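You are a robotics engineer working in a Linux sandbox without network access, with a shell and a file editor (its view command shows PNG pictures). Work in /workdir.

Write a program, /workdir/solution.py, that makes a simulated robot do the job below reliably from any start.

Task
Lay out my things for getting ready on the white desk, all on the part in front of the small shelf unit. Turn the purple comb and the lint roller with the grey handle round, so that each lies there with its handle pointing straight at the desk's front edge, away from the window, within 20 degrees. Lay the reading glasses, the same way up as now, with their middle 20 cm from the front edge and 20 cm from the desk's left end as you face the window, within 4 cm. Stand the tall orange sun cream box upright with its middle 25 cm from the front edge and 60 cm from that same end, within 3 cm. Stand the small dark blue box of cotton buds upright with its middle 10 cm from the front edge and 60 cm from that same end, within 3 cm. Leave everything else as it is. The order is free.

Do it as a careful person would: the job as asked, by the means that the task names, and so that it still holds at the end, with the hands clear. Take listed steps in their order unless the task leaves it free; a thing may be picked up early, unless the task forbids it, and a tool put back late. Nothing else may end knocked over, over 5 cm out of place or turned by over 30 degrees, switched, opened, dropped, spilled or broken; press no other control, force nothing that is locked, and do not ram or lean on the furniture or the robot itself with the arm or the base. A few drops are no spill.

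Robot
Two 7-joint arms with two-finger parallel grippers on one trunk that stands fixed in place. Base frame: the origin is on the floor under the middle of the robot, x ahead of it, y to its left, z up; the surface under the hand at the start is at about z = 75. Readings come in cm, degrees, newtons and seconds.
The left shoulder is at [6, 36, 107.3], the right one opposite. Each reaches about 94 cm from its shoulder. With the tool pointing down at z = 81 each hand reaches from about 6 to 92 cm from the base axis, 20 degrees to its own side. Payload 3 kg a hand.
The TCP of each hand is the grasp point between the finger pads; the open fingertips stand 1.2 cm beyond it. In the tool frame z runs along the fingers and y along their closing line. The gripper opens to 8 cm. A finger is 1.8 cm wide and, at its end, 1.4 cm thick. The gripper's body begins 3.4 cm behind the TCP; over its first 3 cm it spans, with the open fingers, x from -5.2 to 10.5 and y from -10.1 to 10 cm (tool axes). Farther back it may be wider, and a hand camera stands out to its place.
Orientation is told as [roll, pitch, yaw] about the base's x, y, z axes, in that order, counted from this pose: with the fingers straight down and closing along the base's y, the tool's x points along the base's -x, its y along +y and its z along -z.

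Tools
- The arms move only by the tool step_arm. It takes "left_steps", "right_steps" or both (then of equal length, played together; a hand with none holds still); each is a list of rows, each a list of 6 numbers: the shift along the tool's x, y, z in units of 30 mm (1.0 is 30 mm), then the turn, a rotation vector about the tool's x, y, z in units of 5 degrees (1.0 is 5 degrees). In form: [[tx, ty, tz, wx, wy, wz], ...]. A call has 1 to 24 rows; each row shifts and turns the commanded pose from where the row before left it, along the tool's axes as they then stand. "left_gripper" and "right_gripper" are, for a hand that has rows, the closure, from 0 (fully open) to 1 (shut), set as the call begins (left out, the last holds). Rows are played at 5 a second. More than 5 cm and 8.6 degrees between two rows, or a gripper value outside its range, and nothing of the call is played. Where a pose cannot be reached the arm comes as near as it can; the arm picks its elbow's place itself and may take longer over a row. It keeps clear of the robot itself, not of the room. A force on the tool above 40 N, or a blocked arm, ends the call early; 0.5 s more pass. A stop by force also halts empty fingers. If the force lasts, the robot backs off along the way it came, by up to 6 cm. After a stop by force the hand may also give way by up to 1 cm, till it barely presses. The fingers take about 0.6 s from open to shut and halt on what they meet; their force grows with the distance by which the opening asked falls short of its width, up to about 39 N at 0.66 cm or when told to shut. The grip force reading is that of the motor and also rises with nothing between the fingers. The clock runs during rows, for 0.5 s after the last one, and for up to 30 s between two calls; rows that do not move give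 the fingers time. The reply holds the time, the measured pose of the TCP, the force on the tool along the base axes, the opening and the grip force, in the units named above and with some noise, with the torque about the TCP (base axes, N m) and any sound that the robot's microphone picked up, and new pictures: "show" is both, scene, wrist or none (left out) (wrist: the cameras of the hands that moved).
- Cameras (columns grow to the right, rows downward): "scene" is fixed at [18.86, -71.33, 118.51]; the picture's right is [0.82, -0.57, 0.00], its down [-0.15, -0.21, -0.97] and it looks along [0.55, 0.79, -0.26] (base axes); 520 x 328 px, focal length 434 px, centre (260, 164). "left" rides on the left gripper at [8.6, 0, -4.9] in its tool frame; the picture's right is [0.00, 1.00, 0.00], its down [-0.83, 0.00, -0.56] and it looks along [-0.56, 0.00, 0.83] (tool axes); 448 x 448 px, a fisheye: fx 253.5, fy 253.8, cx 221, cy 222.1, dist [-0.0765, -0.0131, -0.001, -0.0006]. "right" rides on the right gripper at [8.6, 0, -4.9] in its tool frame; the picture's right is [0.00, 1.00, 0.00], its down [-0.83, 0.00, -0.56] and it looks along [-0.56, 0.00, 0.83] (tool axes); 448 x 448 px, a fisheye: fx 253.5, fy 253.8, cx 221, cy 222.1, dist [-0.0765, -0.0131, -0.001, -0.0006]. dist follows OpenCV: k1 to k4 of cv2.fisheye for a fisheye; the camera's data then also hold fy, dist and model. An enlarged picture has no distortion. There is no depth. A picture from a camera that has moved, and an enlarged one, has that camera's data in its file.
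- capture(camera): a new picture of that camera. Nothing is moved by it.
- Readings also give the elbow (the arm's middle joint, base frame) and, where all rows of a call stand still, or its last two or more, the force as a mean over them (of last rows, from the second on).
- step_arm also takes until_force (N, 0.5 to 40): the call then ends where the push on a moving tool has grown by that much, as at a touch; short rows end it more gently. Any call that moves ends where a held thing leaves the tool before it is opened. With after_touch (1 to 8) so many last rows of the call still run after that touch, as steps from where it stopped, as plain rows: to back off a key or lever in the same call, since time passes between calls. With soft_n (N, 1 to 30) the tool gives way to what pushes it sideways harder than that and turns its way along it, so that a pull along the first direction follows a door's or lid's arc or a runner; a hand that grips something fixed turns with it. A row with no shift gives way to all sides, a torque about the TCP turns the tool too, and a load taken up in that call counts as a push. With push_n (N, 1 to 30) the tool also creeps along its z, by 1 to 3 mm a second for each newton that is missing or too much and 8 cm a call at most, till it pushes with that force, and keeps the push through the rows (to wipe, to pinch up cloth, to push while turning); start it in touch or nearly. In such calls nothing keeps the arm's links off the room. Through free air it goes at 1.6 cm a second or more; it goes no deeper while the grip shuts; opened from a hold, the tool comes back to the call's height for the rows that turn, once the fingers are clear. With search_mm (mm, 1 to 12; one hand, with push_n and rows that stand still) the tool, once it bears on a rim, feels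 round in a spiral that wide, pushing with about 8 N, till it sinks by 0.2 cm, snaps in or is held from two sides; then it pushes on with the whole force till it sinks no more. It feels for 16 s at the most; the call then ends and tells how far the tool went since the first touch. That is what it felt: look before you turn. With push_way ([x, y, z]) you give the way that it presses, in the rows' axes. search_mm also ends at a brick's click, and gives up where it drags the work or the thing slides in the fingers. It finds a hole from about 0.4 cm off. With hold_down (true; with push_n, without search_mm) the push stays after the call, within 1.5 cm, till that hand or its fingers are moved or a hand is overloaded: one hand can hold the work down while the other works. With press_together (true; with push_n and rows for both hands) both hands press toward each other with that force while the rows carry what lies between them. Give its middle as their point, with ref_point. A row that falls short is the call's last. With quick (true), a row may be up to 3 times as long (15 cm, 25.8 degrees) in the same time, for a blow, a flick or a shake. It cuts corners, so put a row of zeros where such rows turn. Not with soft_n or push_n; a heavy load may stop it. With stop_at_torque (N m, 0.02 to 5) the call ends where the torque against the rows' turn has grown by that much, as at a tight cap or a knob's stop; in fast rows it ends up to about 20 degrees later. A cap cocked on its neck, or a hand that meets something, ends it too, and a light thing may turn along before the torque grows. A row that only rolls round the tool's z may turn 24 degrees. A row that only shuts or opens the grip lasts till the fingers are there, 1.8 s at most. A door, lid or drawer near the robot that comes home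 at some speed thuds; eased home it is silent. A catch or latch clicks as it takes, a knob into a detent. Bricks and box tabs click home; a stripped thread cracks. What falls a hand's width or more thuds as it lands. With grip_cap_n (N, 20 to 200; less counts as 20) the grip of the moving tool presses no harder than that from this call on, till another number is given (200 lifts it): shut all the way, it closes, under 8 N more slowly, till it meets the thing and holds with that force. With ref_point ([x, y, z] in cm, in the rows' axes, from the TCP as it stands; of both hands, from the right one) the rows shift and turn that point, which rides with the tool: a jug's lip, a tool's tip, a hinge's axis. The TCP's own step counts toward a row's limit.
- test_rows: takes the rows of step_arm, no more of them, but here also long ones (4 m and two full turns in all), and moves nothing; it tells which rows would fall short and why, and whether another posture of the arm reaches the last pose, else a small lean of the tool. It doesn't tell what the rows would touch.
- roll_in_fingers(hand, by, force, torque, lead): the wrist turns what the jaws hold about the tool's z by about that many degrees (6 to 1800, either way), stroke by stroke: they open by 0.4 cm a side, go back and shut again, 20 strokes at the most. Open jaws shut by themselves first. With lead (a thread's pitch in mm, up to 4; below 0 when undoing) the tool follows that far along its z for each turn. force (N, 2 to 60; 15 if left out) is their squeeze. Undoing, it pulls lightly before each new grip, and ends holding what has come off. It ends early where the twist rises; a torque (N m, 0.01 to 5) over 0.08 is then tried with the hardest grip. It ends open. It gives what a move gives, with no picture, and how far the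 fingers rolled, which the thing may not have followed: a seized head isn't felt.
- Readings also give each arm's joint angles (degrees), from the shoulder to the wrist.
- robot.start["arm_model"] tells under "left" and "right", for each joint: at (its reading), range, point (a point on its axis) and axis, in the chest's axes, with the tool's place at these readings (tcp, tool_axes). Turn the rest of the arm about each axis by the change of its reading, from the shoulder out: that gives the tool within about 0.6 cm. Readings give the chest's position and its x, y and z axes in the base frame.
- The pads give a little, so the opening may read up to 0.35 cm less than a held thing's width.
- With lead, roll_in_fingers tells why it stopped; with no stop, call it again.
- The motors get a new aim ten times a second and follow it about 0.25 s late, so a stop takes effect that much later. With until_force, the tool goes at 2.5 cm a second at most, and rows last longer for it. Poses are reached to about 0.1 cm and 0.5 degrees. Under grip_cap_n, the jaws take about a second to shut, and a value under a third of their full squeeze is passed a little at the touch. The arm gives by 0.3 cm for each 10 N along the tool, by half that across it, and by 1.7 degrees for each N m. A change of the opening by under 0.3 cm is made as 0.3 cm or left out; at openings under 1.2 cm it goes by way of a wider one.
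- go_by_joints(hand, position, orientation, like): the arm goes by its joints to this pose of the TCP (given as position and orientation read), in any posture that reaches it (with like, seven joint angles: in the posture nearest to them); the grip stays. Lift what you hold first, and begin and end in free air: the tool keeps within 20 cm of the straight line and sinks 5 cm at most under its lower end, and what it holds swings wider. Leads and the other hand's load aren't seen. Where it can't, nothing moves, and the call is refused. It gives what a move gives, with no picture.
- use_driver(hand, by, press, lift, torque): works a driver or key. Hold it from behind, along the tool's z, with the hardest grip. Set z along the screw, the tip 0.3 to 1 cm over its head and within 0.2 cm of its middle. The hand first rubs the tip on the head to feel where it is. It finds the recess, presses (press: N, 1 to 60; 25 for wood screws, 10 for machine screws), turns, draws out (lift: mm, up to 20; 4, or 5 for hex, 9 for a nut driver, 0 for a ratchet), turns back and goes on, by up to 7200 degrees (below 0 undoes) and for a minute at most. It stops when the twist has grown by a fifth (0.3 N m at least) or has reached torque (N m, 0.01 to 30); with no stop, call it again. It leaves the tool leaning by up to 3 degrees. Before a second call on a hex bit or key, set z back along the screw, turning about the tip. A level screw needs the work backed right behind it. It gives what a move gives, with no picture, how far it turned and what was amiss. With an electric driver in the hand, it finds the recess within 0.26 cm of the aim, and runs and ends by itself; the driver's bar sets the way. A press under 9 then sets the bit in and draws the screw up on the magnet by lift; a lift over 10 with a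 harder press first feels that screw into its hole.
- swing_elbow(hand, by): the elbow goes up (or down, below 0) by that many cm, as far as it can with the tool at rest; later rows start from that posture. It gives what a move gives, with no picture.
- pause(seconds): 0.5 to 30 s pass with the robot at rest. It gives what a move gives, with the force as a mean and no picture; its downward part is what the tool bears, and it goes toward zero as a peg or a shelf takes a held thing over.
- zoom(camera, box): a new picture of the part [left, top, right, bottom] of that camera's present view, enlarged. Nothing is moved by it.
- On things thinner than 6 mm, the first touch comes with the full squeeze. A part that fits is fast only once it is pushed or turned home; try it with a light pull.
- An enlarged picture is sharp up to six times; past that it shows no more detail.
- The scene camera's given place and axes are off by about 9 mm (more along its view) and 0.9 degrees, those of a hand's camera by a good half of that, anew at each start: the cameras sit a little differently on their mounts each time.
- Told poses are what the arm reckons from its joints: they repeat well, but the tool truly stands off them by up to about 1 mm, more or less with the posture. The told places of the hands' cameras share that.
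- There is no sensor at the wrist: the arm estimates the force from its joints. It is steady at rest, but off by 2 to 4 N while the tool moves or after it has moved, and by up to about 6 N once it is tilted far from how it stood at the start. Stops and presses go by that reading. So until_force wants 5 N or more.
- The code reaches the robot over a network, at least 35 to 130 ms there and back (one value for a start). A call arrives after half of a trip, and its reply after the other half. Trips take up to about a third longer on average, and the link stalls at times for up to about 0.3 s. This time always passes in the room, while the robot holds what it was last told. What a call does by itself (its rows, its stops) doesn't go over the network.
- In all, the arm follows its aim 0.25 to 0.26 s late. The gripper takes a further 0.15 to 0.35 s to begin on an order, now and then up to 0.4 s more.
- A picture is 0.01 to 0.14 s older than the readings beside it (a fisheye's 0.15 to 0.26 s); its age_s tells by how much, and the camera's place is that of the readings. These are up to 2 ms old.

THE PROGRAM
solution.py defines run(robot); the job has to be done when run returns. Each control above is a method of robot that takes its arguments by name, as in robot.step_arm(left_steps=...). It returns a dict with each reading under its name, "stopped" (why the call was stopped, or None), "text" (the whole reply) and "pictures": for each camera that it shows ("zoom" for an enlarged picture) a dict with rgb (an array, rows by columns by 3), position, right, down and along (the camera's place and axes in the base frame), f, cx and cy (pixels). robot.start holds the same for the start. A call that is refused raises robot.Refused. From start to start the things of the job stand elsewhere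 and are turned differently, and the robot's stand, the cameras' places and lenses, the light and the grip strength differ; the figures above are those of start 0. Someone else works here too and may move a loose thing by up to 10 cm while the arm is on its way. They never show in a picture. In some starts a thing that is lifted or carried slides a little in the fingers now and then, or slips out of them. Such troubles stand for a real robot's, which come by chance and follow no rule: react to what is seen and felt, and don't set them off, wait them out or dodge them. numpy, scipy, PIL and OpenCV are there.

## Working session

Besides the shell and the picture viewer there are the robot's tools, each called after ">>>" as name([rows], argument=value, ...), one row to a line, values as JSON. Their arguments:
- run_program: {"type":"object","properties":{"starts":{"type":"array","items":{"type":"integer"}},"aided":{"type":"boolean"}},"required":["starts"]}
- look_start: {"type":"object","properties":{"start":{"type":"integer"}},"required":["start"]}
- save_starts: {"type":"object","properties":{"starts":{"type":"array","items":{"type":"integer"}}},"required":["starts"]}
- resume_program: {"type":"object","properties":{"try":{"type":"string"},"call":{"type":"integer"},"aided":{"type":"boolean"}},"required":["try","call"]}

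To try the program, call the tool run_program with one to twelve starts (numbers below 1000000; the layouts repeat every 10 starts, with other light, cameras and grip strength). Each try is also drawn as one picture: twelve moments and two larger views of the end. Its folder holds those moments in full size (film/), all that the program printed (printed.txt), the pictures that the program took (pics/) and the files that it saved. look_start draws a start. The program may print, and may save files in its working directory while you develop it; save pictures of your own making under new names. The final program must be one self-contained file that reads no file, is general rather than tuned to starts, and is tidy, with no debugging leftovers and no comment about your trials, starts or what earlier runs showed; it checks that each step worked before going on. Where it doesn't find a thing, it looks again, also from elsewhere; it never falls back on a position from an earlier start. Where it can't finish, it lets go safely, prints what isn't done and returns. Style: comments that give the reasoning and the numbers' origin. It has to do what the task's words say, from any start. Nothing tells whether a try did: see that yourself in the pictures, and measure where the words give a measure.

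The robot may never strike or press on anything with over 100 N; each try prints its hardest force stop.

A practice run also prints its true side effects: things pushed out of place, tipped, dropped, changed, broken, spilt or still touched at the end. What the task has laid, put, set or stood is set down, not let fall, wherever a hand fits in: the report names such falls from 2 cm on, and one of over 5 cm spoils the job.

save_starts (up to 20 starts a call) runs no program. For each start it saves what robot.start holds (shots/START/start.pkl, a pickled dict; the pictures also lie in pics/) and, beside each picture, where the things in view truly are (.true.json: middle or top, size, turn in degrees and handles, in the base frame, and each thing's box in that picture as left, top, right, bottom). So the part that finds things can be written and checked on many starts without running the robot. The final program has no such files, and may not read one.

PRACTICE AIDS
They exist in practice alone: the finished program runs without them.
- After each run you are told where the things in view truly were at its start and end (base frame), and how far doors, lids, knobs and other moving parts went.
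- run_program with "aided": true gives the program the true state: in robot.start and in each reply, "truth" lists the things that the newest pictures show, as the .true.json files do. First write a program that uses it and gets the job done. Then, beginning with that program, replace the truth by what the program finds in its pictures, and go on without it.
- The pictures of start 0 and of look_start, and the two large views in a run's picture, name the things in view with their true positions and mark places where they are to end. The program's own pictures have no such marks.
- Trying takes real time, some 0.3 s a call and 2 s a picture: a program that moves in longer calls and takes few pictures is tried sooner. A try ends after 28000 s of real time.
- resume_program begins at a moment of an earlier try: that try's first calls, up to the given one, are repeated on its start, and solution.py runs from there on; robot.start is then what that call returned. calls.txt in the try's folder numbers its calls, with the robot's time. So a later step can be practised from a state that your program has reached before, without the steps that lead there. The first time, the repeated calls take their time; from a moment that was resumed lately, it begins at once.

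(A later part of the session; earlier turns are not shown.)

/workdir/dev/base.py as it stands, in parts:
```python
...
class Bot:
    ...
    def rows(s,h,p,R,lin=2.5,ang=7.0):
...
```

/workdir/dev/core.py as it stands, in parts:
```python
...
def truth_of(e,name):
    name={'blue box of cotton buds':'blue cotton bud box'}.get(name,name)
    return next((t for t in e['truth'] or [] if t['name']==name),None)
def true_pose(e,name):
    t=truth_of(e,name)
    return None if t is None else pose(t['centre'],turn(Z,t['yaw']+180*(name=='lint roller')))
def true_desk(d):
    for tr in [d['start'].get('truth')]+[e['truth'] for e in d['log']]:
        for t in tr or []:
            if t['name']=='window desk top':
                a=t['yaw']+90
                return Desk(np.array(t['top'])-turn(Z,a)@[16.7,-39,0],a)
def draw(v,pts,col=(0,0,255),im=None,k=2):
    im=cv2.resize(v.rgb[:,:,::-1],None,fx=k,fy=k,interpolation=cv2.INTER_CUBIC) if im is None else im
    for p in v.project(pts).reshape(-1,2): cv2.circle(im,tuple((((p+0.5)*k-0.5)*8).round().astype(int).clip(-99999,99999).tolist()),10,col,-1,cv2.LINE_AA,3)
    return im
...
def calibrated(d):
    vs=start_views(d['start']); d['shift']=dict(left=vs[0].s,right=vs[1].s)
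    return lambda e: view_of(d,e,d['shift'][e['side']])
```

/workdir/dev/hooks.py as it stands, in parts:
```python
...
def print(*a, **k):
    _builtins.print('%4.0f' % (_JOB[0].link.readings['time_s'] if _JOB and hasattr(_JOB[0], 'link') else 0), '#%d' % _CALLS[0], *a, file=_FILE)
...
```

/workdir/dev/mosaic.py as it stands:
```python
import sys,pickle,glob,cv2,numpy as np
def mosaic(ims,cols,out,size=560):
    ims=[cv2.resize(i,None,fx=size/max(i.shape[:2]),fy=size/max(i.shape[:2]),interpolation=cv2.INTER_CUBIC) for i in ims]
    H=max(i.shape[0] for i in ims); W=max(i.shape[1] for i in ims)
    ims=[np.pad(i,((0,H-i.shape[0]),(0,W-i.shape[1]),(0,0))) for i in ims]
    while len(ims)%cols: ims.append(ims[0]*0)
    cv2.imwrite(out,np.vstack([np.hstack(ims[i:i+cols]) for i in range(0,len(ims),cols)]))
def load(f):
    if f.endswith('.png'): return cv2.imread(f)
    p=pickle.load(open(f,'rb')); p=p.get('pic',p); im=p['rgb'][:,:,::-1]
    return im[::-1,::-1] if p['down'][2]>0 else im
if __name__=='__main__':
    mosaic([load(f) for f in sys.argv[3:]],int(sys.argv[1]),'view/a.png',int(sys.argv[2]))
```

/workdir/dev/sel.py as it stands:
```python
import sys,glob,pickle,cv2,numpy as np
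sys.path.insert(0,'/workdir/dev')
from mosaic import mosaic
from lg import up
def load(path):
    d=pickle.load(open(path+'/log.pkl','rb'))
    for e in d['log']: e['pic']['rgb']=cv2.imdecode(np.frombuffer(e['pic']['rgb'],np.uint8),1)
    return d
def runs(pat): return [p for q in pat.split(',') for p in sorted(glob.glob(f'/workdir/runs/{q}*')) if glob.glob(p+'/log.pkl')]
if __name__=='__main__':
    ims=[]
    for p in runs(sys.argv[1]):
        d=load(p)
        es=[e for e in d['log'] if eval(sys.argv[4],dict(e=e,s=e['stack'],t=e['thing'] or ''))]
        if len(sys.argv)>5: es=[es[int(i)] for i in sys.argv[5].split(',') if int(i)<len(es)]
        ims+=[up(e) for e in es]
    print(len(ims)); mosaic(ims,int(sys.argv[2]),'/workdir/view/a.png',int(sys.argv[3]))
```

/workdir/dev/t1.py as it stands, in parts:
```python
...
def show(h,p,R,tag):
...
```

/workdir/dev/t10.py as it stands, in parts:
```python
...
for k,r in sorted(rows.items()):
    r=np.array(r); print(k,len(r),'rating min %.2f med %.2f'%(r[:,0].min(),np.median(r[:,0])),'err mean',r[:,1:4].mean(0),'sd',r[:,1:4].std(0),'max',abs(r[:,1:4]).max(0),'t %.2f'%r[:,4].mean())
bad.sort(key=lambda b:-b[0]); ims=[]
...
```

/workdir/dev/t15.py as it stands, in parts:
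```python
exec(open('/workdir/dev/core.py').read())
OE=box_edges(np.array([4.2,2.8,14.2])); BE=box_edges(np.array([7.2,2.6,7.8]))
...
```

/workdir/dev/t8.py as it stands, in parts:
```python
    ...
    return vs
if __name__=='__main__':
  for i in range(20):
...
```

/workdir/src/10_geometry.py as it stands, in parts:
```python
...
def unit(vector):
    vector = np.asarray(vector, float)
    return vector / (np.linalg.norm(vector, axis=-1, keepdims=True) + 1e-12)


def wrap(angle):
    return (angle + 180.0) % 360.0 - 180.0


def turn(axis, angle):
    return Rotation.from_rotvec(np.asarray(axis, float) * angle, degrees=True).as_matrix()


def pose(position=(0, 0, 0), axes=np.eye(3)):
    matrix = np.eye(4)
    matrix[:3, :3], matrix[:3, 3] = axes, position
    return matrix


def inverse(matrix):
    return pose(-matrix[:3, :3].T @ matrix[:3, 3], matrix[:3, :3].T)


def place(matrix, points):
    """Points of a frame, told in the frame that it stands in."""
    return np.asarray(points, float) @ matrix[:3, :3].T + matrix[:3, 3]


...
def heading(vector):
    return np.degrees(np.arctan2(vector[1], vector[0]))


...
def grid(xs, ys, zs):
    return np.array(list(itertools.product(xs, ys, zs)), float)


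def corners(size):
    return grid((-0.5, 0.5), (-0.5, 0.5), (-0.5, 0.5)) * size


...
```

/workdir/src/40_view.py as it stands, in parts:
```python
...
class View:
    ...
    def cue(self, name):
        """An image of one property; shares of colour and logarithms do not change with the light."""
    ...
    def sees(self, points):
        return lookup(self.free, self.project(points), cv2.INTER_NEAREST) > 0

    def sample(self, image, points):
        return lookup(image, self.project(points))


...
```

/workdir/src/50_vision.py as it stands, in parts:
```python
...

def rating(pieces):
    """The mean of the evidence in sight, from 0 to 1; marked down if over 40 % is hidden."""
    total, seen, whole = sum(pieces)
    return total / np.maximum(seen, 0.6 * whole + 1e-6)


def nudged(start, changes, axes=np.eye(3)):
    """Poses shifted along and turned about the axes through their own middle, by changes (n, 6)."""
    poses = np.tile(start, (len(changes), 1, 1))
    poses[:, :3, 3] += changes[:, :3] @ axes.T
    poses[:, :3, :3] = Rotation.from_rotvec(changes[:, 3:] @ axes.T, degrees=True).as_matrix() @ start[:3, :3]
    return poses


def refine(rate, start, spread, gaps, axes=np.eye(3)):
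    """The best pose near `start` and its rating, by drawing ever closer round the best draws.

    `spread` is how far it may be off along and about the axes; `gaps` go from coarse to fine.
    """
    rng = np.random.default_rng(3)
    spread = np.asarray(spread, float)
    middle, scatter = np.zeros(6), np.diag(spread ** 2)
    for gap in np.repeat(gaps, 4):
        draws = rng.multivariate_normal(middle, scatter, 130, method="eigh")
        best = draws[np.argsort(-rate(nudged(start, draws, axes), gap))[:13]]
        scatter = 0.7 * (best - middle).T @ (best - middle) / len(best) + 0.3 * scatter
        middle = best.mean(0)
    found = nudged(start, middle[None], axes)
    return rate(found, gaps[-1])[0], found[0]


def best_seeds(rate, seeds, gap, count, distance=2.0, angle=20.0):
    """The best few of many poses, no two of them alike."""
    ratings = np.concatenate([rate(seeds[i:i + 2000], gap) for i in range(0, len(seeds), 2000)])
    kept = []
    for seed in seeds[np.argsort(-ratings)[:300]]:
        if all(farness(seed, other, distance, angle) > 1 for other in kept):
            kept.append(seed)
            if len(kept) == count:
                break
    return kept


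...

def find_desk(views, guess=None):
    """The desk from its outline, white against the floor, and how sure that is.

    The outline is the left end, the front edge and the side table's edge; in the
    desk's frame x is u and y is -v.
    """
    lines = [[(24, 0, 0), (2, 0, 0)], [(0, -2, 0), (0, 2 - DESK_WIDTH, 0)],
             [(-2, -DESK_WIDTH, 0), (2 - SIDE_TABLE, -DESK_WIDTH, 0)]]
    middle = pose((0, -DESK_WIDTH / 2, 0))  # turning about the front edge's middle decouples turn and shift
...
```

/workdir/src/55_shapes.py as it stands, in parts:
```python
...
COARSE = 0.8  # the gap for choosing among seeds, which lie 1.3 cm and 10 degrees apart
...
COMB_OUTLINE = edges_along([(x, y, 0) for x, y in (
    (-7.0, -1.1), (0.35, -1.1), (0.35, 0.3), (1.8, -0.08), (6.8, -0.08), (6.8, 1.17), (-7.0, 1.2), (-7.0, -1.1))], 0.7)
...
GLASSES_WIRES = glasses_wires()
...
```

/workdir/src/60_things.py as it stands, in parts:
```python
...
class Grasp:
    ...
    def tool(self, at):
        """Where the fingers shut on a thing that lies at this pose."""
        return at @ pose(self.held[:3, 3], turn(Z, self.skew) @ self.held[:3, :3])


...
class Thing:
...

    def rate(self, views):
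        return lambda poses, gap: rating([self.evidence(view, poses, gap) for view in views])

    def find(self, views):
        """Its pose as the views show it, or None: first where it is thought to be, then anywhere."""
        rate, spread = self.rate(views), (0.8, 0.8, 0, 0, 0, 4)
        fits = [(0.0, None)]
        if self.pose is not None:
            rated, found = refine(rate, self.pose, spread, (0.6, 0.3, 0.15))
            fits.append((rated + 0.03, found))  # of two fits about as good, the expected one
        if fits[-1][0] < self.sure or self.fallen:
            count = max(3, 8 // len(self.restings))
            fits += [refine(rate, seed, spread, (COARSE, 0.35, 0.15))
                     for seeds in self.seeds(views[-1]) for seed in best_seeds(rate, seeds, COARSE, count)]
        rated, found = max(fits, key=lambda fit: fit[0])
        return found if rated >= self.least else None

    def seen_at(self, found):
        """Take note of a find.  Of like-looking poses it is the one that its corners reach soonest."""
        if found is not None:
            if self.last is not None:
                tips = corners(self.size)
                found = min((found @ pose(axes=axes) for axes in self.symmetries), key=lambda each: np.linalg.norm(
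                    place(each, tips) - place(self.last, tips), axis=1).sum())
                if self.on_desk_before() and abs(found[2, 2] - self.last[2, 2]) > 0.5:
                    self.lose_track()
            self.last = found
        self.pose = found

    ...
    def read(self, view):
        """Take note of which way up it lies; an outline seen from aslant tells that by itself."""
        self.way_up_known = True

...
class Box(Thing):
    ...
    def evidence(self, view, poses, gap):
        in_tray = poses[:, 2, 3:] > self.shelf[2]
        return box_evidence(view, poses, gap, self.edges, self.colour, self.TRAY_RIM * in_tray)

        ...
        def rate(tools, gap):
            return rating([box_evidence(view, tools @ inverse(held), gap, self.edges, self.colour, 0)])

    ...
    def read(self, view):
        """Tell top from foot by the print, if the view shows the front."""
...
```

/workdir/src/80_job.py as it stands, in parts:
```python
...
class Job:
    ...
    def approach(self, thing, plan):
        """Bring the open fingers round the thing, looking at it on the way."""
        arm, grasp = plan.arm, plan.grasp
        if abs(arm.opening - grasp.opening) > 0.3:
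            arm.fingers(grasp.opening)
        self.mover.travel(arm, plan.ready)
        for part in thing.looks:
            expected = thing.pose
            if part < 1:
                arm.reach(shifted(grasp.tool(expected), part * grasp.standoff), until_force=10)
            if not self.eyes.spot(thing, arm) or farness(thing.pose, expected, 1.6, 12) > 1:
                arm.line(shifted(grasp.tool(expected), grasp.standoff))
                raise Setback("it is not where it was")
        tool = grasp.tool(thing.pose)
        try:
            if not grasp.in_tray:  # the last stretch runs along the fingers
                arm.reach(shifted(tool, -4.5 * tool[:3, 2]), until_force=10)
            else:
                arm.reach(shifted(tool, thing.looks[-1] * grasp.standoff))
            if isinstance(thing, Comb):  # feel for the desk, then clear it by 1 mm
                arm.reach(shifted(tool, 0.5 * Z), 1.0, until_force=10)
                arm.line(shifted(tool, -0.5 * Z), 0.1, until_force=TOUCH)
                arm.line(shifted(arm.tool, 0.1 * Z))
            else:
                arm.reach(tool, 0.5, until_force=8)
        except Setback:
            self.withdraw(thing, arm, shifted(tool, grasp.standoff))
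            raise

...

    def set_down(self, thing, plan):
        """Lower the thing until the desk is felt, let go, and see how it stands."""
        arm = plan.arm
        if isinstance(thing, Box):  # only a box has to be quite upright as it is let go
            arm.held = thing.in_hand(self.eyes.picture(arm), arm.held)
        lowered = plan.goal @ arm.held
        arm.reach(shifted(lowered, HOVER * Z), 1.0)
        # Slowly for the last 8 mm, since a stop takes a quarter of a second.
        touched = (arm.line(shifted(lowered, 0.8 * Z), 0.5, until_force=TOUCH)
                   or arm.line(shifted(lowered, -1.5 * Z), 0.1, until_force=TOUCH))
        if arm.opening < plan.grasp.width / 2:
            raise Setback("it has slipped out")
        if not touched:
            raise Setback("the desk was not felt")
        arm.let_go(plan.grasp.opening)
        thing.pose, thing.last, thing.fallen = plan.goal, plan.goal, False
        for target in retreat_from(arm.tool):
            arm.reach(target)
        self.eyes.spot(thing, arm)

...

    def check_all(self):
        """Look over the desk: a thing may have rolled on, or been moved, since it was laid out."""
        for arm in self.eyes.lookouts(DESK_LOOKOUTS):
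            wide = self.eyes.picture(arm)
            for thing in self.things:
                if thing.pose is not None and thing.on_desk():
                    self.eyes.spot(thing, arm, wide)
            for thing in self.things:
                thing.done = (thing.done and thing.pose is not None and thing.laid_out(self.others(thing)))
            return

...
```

```bash
cd /workdir && cat > dev/show.py <<'E'
# show.py RUNS thing "expr" cols size : pictures with the true outline (green) and a fresh fit (red)
exec(open('/workdir/dev/core.py').read())
MAKE=dict(roller=Roller,comb=Comb,glasses=Glasses,blue=WideBox,orange=TallBox)
def outline(th):
    if isinstance(th,Glasses): return GLASSES_WIRES[0]
    if isinstance(th,Comb): return COMB_OUTLINE[0]
    if isinstance(th,Roller): return np.vstack([grid(np.arange(-11,11.1,1),(0,),(0,)),grid((-11,-1),(-2.5,2.5),(0,))])
    return th.edges[0]
def last_truth(d,i,name):
    for e in d['log'][i::-1]+d['log'][i:]:
        T=true_pose(e,name)
        if T is not None: return T
if __name__=='__main__':
    ims=[]
    for p in runs(sys.argv[1]):
        d=load(p); V=calibrated(d); desk=true_desk(d)
        for i,e in enumerate(d['log']):
            if not eval(sys.argv[3],dict(e=e,s=e['stack'],t=e['thing'] or '',i=i)): continue
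            th=MAKE[sys.argv[2]](desk); v=V(e); T=last_truth(d,i,th.name); th.pose=T
            f=th.find([v]); im=draw(v,place(T,outline(th)),(0,255,0))
            if f is not None: im=draw(v,place(f,outline(th)),(0,0,255),im)
            r=th.rate([v]); txt='%s #%d true %.2f fit %s'%(p[-2:],i,r(T[None],0.15)[0],None if f is None else '%.2f'%r(f[None],0.15)[0])
            cv2.putText(im,txt,(10,30),0,1,(0,255,255),2); ims.append(im)
    print(len(ims)); mosaic(ims,int(sys.argv[4]),'/workdir/view/a.png',int(sys.argv[5]))
E
python3 dev/show.py 013_start35,013_start36,013_start32 glasses "'glass' in t and ('approach' in s or 'locate' in s)" 4 480
```

```text
10
```

View /workdir/view/a.png

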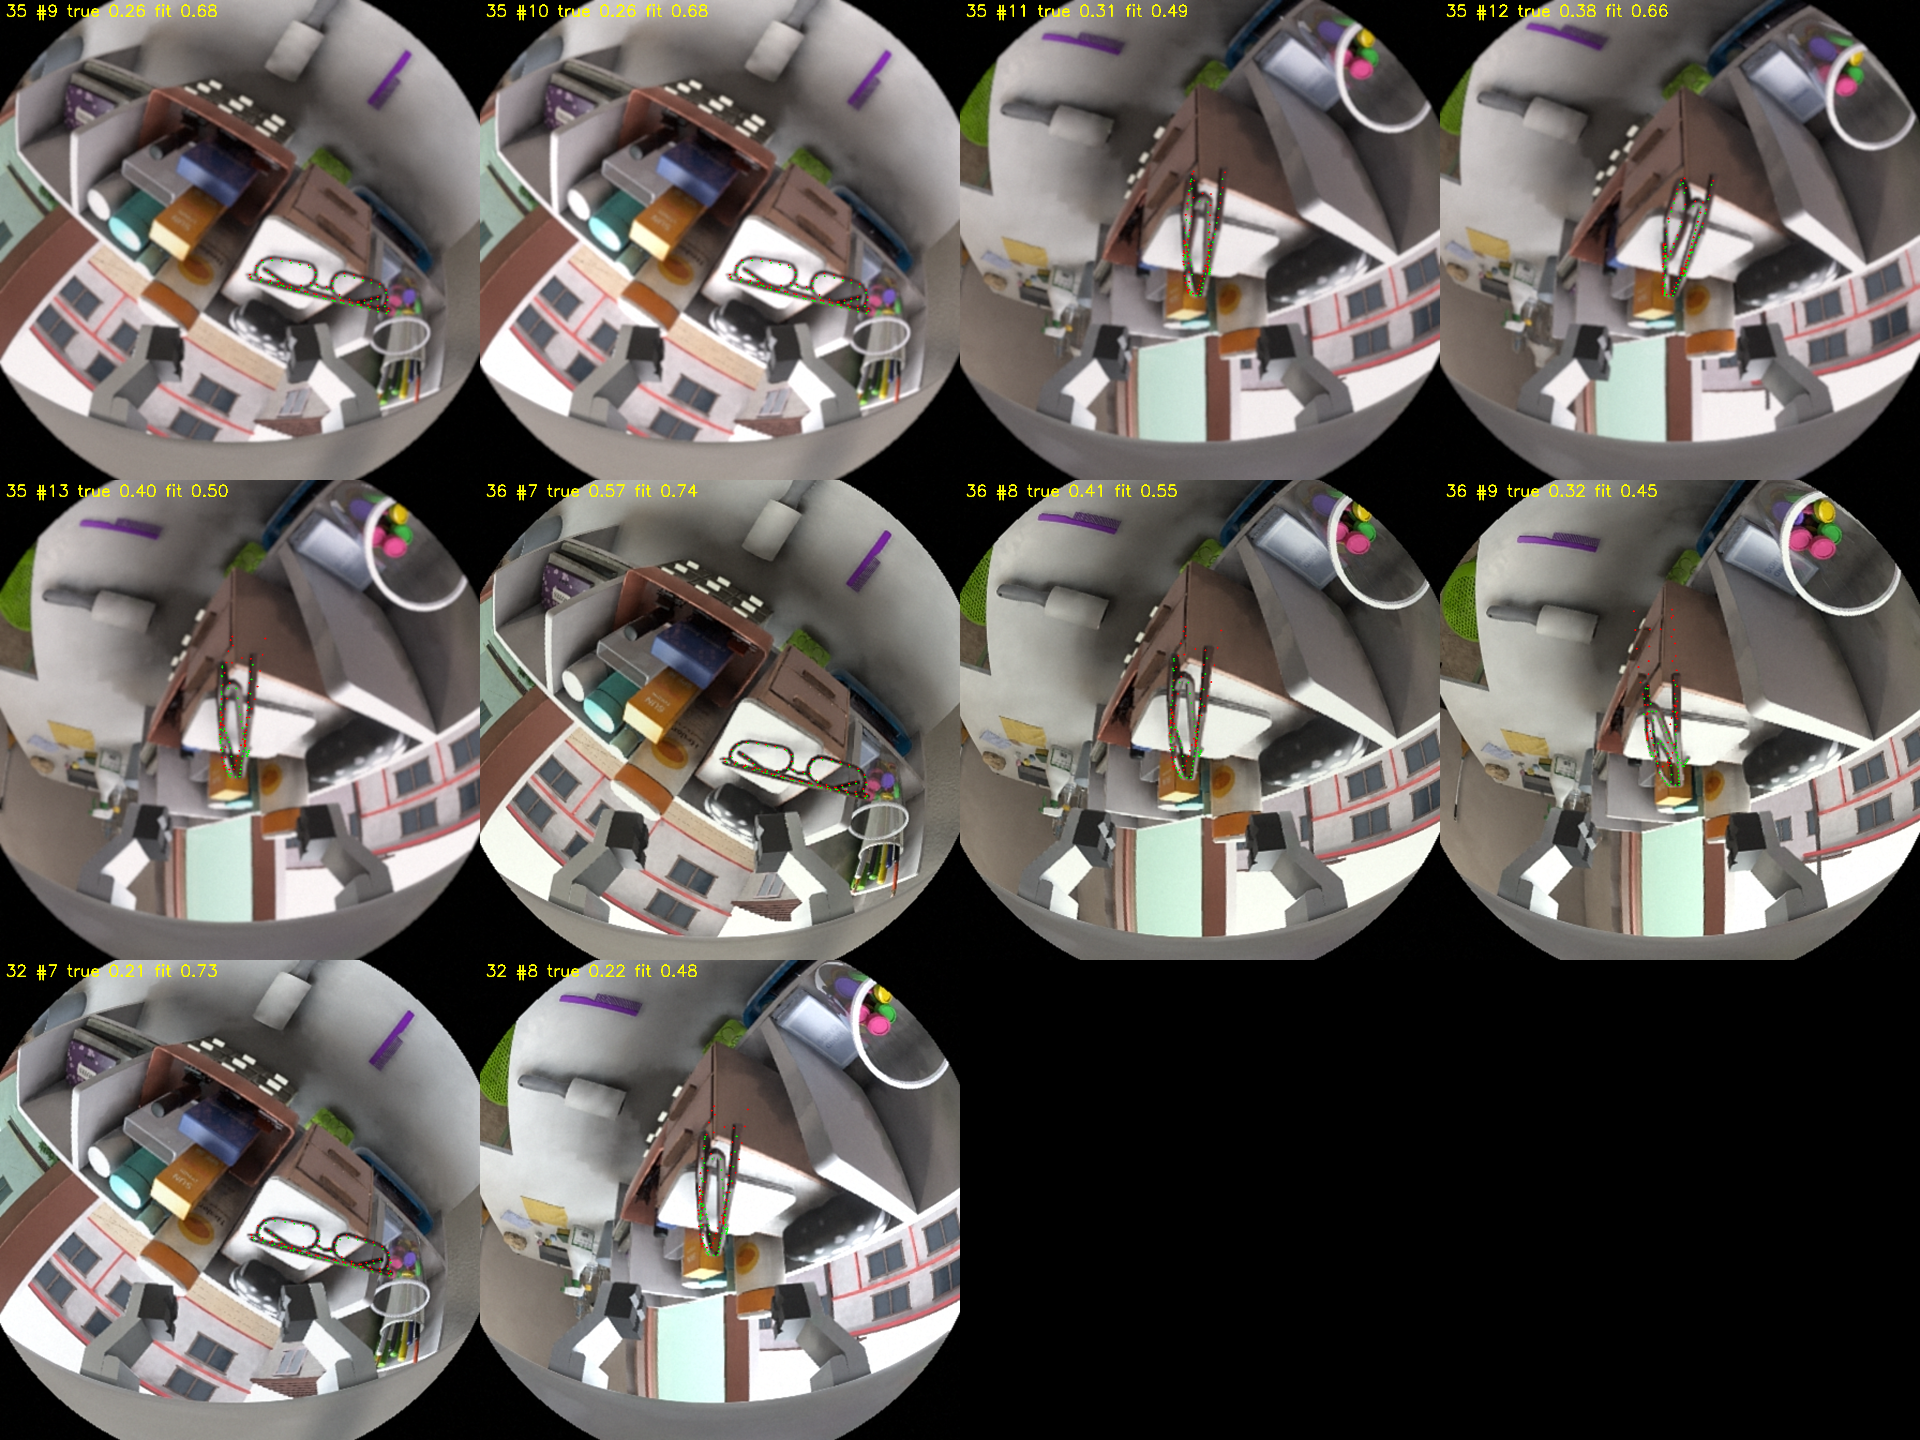

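```bash
cd /workdir && python3 dev/show.py 013_start33,013_start35 roller "('roller' in t and 'approach' in s and i<9) or i==0" 4 480 && cp view/a.png view/b.png && python3 dev/show.py 013_start34,013_start36,013_start33 orange "'orange' in t and 'locate' in s" 3 400 && python3 - <<'E'
import cv2,numpy as np
a=cv2.imread('/workdir/view/b.png');b=cv2.imread('/workdir/view/a.png')
print(a.shape,b.shape)
E
```

```text
10
6
(1440, 1920, 3) (800, 1200, 3)
```

View /workdir/view/b.png

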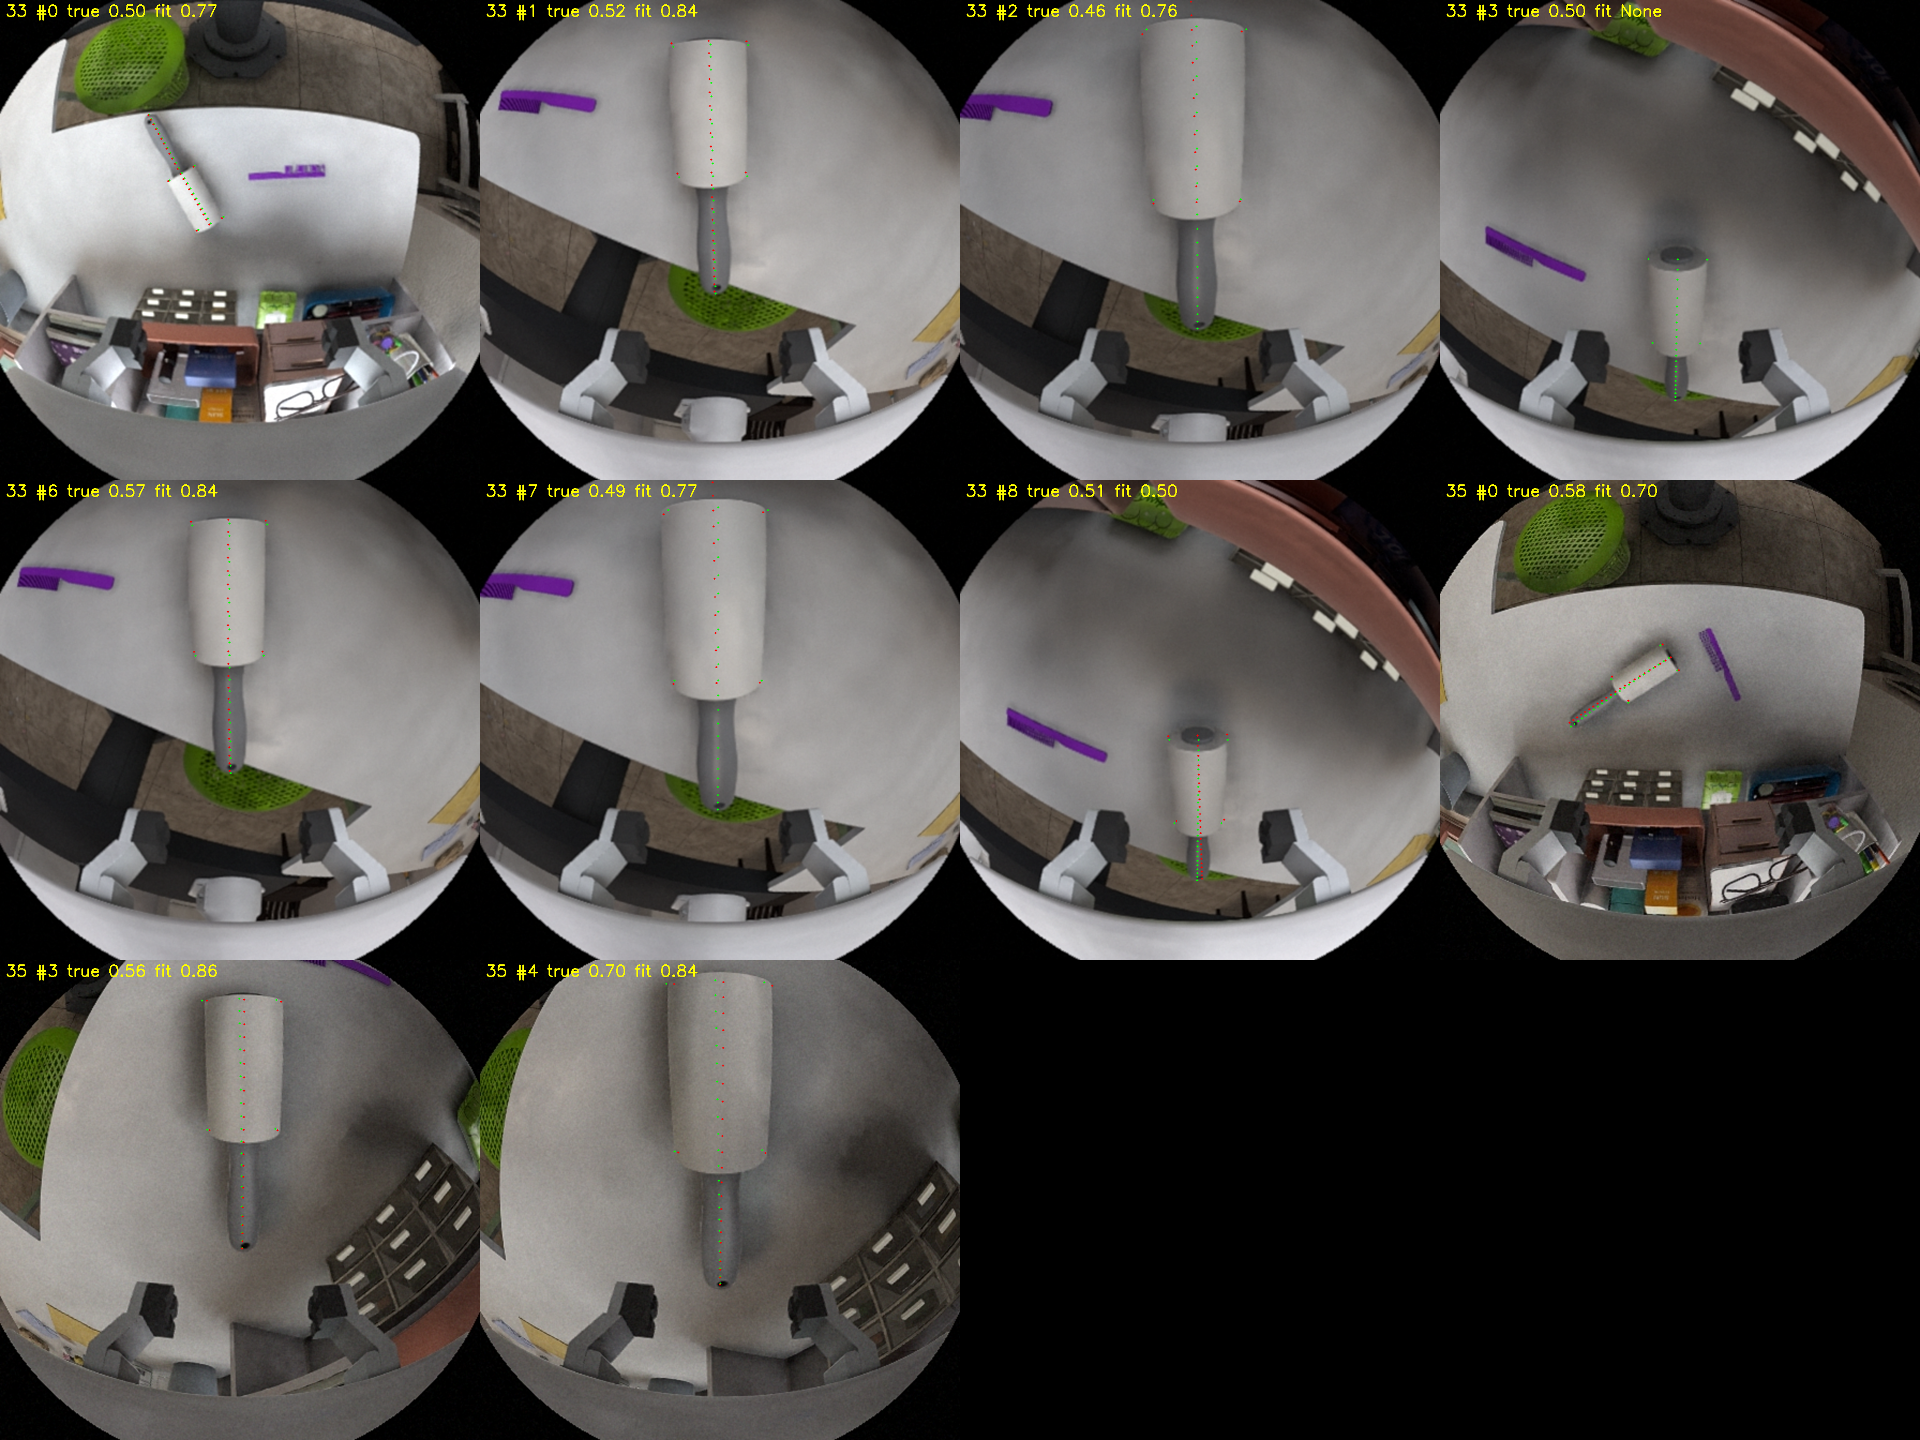

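View /workdir/view/a.png

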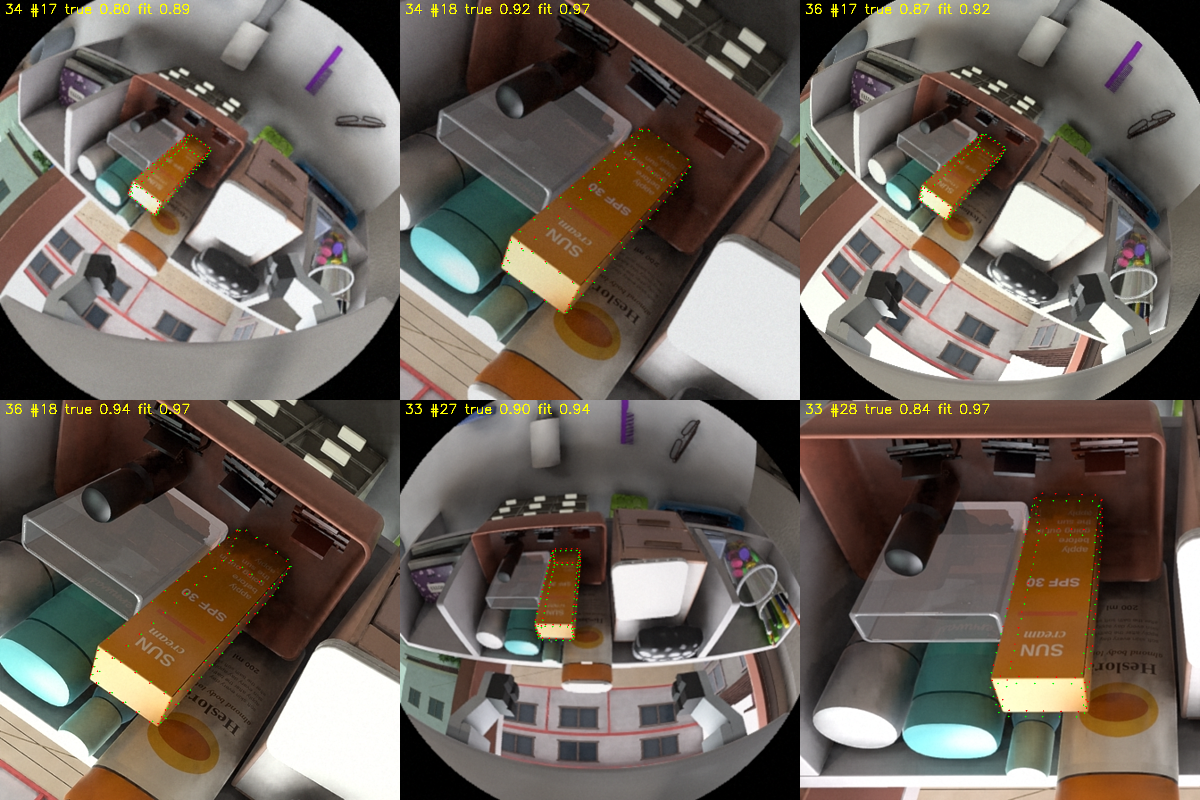

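```bash
cd /workdir && python3 - <<'E'
s=open('src/50_vision.py').read()
old=s[s.index('def rating(pieces):'):s.index('def nudged')]
new='''def rating(pieces, doubt=0.0):
    """The mean of the evidence in sight, from 0 to 1.

    What is hidden counts against it by the part `doubt`, and fully beyond 40 % of the whole.
    """
    total, seen, whole = sum(pieces)
    seen = np.maximum(seen, 0.6 * whole + 1e-6)
    return total / (seen + doubt * (whole - seen))


'''
s=s.replace(old,new)
s=s.replace("def refine(rate, start, spread, gaps, axes=np.eye(3)):","def refine(rate, start, spread, gaps, axes=np.eye(3), rounds=4):")
s=s.replace("for gap in np.repeat(gaps, 4):","for gap in np.repeat(gaps, rounds):")
s=s.replace("for seed in seeds[np.argsort(-ratings)[:300]]:","for seed in seeds[np.argsort(-ratings)[:400]]:")
open('src/50_vision.py','w').write(s)
s=open('src/60_things.py').read()
old=s[s.index('    def rate(self, views):'):s.index('    def seen_at(')]
new='''    def rate(self, views):
        return lambda poses, gap: rating([self.evidence(view, poses, gap) for view in views], doubt=0.3)

    def find(self, views):
        """Its pose as the views show it, or None: first where it is thought to be, then anywhere."""
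        rate, spread = self.rate(views), (0.8, 0.8, 0, 0, 0, 4)

        def rate_near(poses, gap):  # where a view leaves a direction open, the earlier find stands
            return rate(poses, gap) - 0.05 * ((poses[:, :3, 3] - self.pose[:3, 3]) ** 2).sum(1)

        fits = [(0.0, None)]
        if self.pose is not None:
            found = refine(rate_near, self.pose, spread, (0.6, 0.3, 0.15))[1]
            fits.append((rate(found[None], 0.15)[0] + 0.08, found))  # most of the time nobody has moved it
        if fits[-1][0] < self.sure or self.fallen:
            for seeds in self.seeds(views[-1]):
                rough = [refine(rate, seed, spread, (0.5, 0.3), rounds=1)
                         for seed in best_seeds(rate, seeds, COARSE, 20, 1.5, 15)]
                rough.sort(key=lambda fit: -fit[0])
                fits += [refine(rate, seed, spread, (0.5, 0.3, 0.15)) for _, seed in rough[:3]]
        rated, found = max(fits, key=lambda fit: fit[0])
        return found if rated >= self.least else None

'''
s=s.replace(old,new)
open('src/60_things.py','w').write(s)
E
cat > dev/bench.py <<'E'
# bench.py thing RUNS [global|expected] [max n]
exec(open('/workdir/dev/core.py').read())
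import time
MAKE=dict(roller=Roller,comb=Comb,glasses=Glasses,blue=WideBox,orange=TallBox)
def cases(name,pat):
    for p in runs(pat):
        d=load(p); V=calibrated(d); desk=true_desk(d)
        for i,e in enumerate(d['log']):
            if e['side']=='scene' or not e['truth']: continue
            th=MAKE[name](desk); t=truth_of(e,th.name)
            if t is None or t.get('tilt',0)>3: continue
            if e['thing'] not in (None,th.name) or not ('spot' in e['stack'] or 'find_desk' in e['stack']): continue
            T=true_pose(e,th.name); v=V(e)
            if 'find_desk' in e['stack'] and name not in('roller','comb'): continue
            yield p[-8:],i,e,th,T,v
if __name__=='__main__':
    name,pat,mode=sys.argv[1:4]; rng=np.random.default_rng(0); rows=[]; t0=time.time()
    for p,i,e,th,T,v in cases(name,pat):
        where=next(f for f in e['stack'] if f in('approach','locate','set_down','check_all','withdraw','find_desk','examine'))
        if mode=='expected': th.pose=nudged(T,rng.normal(size=(1,6))*(0.3,0.3,0,0,0,1.5))[0]
        th.least=0
        f=th.find([v]); r=th.rate([v])
        if f is None: print(p,i,where,'None'); continue
        err=place(inverse(T),f[:3,3]); ang=wrap(heading(f[:3,0])-heading(T[:3,0]))
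        if len(th.symmetries)>1: ang=(ang+90)%180-90
        rr=r(f[None],0.15)[0]; bad=np.linalg.norm(err)>1 or abs(ang)>8 or f[2,2]<0.9 and name=='glasses'
        rows.append((where,rr,*err[:2],ang,bad))
        if bad: print(p,i,where,'BAD %.2f'%rr,err,'%.0f'%ang,'up %.1f'%f[2,2],'true %.2f'%refine(r,T,(.3,.3,0,0,0,2),(.3,.15))[0],'vis %.2f'%v.sees(place(T,corners(th.size))).mean())
    for w in sorted({r[0] for r in rows}):
        a=np.array([r[1:] for r in rows if r[0]==w and not r[-1]],float)
        if len(a): print(name,mode,w,len(a),'rating min %.2f med %.2f'%(a[:,0].min(),np.median(a[:,0])),'mean',a[:,1:4].mean(0),'sd',a[:,1:4].std(0))
    print('%.1f s each'%((time.time()-t0)/len(rows)))
E
export OMP_NUM_THREADS=1; (for t in roller comb; do for m in global expected; do python3 dev/bench.py $t 012,013 $m; done; done > /tmp/a.txt 2>&1 &) ; for t in glasses orange blue; do for m in global expected; do python3 dev/bench.py $t 012,013 $m; done; done; sleep 20; cat /tmp/a.txt
```

```text
_start32 8 approach BAD 0.48 [-1.79 -0.   -0.  ] -4 up 1.0 true 0.49 vis 1.00
_start35 13 approach BAD 0.50 [-1.78  0.09  0.  ] -5 up 1.0 true 0.48 vis 1.00
_start36 8 approach BAD 0.55 [-1.51  0.03  0.  ] -5 up 1.0 true 0.57 vis 1.00
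_start36 9 approach BAD 0.45 [-5.42  0.05 -0.  ] 174 up 1.0 true 0.36 vis 1.00
glasses global approach 6 rating min 0.50 med 0.57 mean [ 0.14 -0.03 -1.81] sd [0.52 0.04 1.  ]
glasses global check_all 7 rating min 0.64 med 0.69 mean [-0.09  0.11 -0.5 ] sd [0.25 0.29 0.26]
glasses global locate 11 rating min 0.68 med 0.70 mean [ 0.05 -0.24  0.63] sd [0.12 0.13 0.27]
glasses global set_down 7 rating min 0.53 med 0.60 mean [ 0.01 -0.02  0.78] sd [0.24 0.04 0.62]
1.9 s each
_start36 9 approach BAD 0.45 [-5.42  0.05 -0.  ] 174 up 1.0 true 0.36 vis 1.00
glasses expected approach 9 rating min 0.46 med 0.52 mean [-0.16 -0.06 -1.65] sd [0.14 0.03 0.44]
glasses expected check_all 7 rating min 0.64 med 0.68 mean [-0.08  0.14 -0.26] sd [0.25 0.29 0.35]
glasses expected locate 11 rating min 0.68 med 0.70 mean [ 0.05 -0.24  0.64] sd [0.12 0.13 0.26]
glasses expected set_down 7 rating min 0.54 med 0.61 mean [ 0.09 -0.03  0.8 ] sd [0.17 0.03 0.6 ]
0.3 s each
orange global approach 15 rating min 0.97 med 1.00 mean [ 0.06  0.14 -0.15] sd [0.09 0.12 1.03]
orange global check_all 7 rating min 0.96 med 0.97 mean [-0.26 -0.08  1.67] sd [0.28 0.38 1.17]
orange global locate 14 rating min 0.89 med 0.95 mean [ 0.03  0.   -0.75] sd [0.17 0.2  1.01]
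orange global set_down 7 rating min 0.81 med 0.91 mean [0.07 0.12 1.11] sd [0.09 0.09 2.09]
1.3 s each
orange expected approach 15 rating min 0.97 med 1.00 mean [ 0.04  0.13 -0.14] sd [0.07 0.12 1.18]
orange expected check_all 7 rating min 0.96 med 0.97 mean [-0.23 -0.07  1.65] sd [0.25 0.35 0.69]
orange expected locate 14 rating min 0.89 med 0.95 mean [0.05 0.02 0.02] sd [0.16 0.17 1.58]
orange expected set_down 7 rating min 0.85 med 0.91 mean [0.07 0.11 0.61] sd [0.09 0.05 1.22]
0.2 s each
blue global approach 14 rating min 0.96 med 0.99 mean [-0.1   0.21 -0.51] sd [0.09 0.13 0.52]
blue global check_all 7 rating min 0.91 med 0.93 mean [-0.29  0.02  1.17] sd [0.27 0.34 0.6 ]
blue global locate 14 rating min 0.95 med 0.99 mean [-0.02  0.02 -0.28] sd [0.19 0.15 1.14]
blue global set_down 7 rating min 0.97 med 0.97 mean [-0.04  0.21  0.09] sd [0.09 0.12 0.38]
1.1 s each
blue expected approach 14 rating min 0.96 med 0.99 mean [-0.09  0.19 -0.43] sd [0.09 0.12 0.44]
blue expected check_all 7 rating min 0.91 med 0.93 mean [-0.29  0.02  1.04] sd [0.26 0.34 0.5 ]
blue expected locate 14 rating min 0.92 med 0.99 mean [-0.01 -0.02  0.25] sd [0.15 0.14 1.31]
blue expected set_down 7 rating min 0.96 med 0.97 mean [-0.04  0.21  0.16] sd [0.08 0.11 0.32]
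0.2 s each
_start31 2 approach BAD 0.35 [18.97 29.57 -0.05] -98 up 1.0 true 0.70 vis 1.00
_start32 1 approach BAD 0.74 [-11.92  -0.07  -0.05] 180 up 1.0 true 0.78 vis 1.00
_start32 2 approach BAD 0.41 [ 12.53 -16.33  -0.05] 73 up 1.0 true 0.72 vis 0.75
roller global approach 17 rating min 0.44 med 0.77 mean [-0.08  0.06  0.54] sd [0.18 0.14 1.06]
roller global check_all 7 rating min 0.83 med 0.86 mean [ 0.1  -0.19  0.1 ] sd [0.32 0.21 0.69]
roller global find_desk 7 rating min 0.64 med 0.73 mean [ 0.    0.18 -0.37] sd [0.15 0.35 0.92]
roller global locate 6 rating min 0.75 med 0.82 mean [-0.16  0.13 -0.51] sd [0.14 0.12 0.31]
roller global set_down 7 rating min 0.89 med 0.93 mean [ 0.1   0.02 -0.36] sd [0.19 0.14 0.53]
1.2 s each
_start32 1 approach BAD 0.74 [-11.92  -0.07  -0.05] 180 up 1.0 true 0.78 vis 1.00
roller expected approach 19 rating min 0.52 med 0.75 mean [-0.02  0.02  0.19] sd [0.15 0.15 0.88]
roller expected check_all 7 rating min 0.83 med 0.86 mean [ 0.11 -0.2   0.11] sd [0.32 0.21 0.68]
roller expected find_desk 7 rating min 0.64 med 0.73 mean [-0.01  0.17 -0.37] sd [0.16 0.35 0.94]
roller expected locate 6 rating min 0.67 med 0.81 mean [-0.19  0.08 -0.68] sd [0.12 0.18 0.76]
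roller expected set_down 7 rating min 0.91 med 0.93 mean [ 0.    0.   -0.33] sd [0.12 0.12 0.29]
0.5 s each
comb global approach 16 rating min 0.91 med 0.97 mean [ 0.11 -0.09 -0.2 ] sd [0.11 0.08 0.45]
comb global check_all 7 rating min 0.99 med 0.99 mean [ 0.04 -0.23  0.03] sd [0.32 0.26 0.47]
comb global find_desk 7 rating min 0.81 med 0.84 mean [ 0.11  0.19 -0.39] sd [0.14 0.28 0.4 ]
comb global set_down 7 rating min 0.98 med 0.99 mean [ 0.06 -0.16 -0.11] sd [0.11 0.07 0.44]
comb global withdraw 1 rating min 0.99 med 0.99 mean [ 0.33  0.15 -1.15] sd [0. 0. 0.]
0.5 s each
comb expected approach 16 rating min 0.91 med 0.97 mean [ 0.1  -0.09 -0.2 ] sd [0.1  0.08 0.48]
comb expected check_all 7 rating min 0.99 med 0.99 mean [ 0.04 -0.21  0.09] sd [0.3  0.23 0.39]
comb expected find_desk 7 rating min 0.80 med 0.84 mean [ 0.09  0.18 -0.38] sd [0.15 0.26 0.37]
comb expected set_down 7 rating min 0.98 med 0.99 mean [ 0.05 -0.15 -0.  ] sd [0.1  0.06 0.49]
comb expected withdraw 1 rating min 0.99 med 0.99 mean [ 0.3   0.16 -1.09] sd [0. 0. 0.]
0.2 s each
```

```bash
cd /workdir && python3 dev/show.py 013_start31,013_start32 roller "i in (1,2)" 4 480; cat > dev/t16.py <<'E'
exec(open('/workdir/dev/core.py').read())
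rows=[]
for p in runs('005,006,008,012,013'):
    d=load(p); V=calibrated(d); desk=true_desk(d)
    for i,e in enumerate(d['log']):
        t=truth_of(e,'lint roller')
        if e['side']=='scene' or t is None or t.get('tilt',0)>3 or t['centre'][2]>78 or e['thing'] not in (None,'lint roller'): continue
        v=V(e); T=true_pose(e,'lint roller')
        if v.opening<3 or v.tool[2,3]<86: continue
        out=[]
        for P in (T,T@pose((-11.9,0,0),turn(Z,180))):
            tw=unit(place(inverse(P),v.origin)*(0,1,1))
            r=place(P,np.linspace(-4.5,-1.5,4)[:,None]*X+2.55*tw); h=place(P,np.linspace(1,7,5)[:,None]*X+1.2*tw)
            if v.sees(r).sum()<2 or v.sees(h).sum()<2: out.append(np.nan); continue
            out.append(np.median(v.sample(v.cue('lightness'),r)[v.sees(r)])-np.median(v.sample(v.cue('lightness'),h)[v.sees(h)]))
        rows.append(out)
a=np.array(rows); print(len(a)); print(np.nanpercentile(a,[0,2,10,50,90,98,100],axis=0).T)
E
python3 dev/t16.py
```

```text
4
78
[[0.21 0.3  0.37 0.46 0.59 0.65 0.77]
 [0.03 0.04 0.16 0.51 1.04 1.39 1.4 ]]
```

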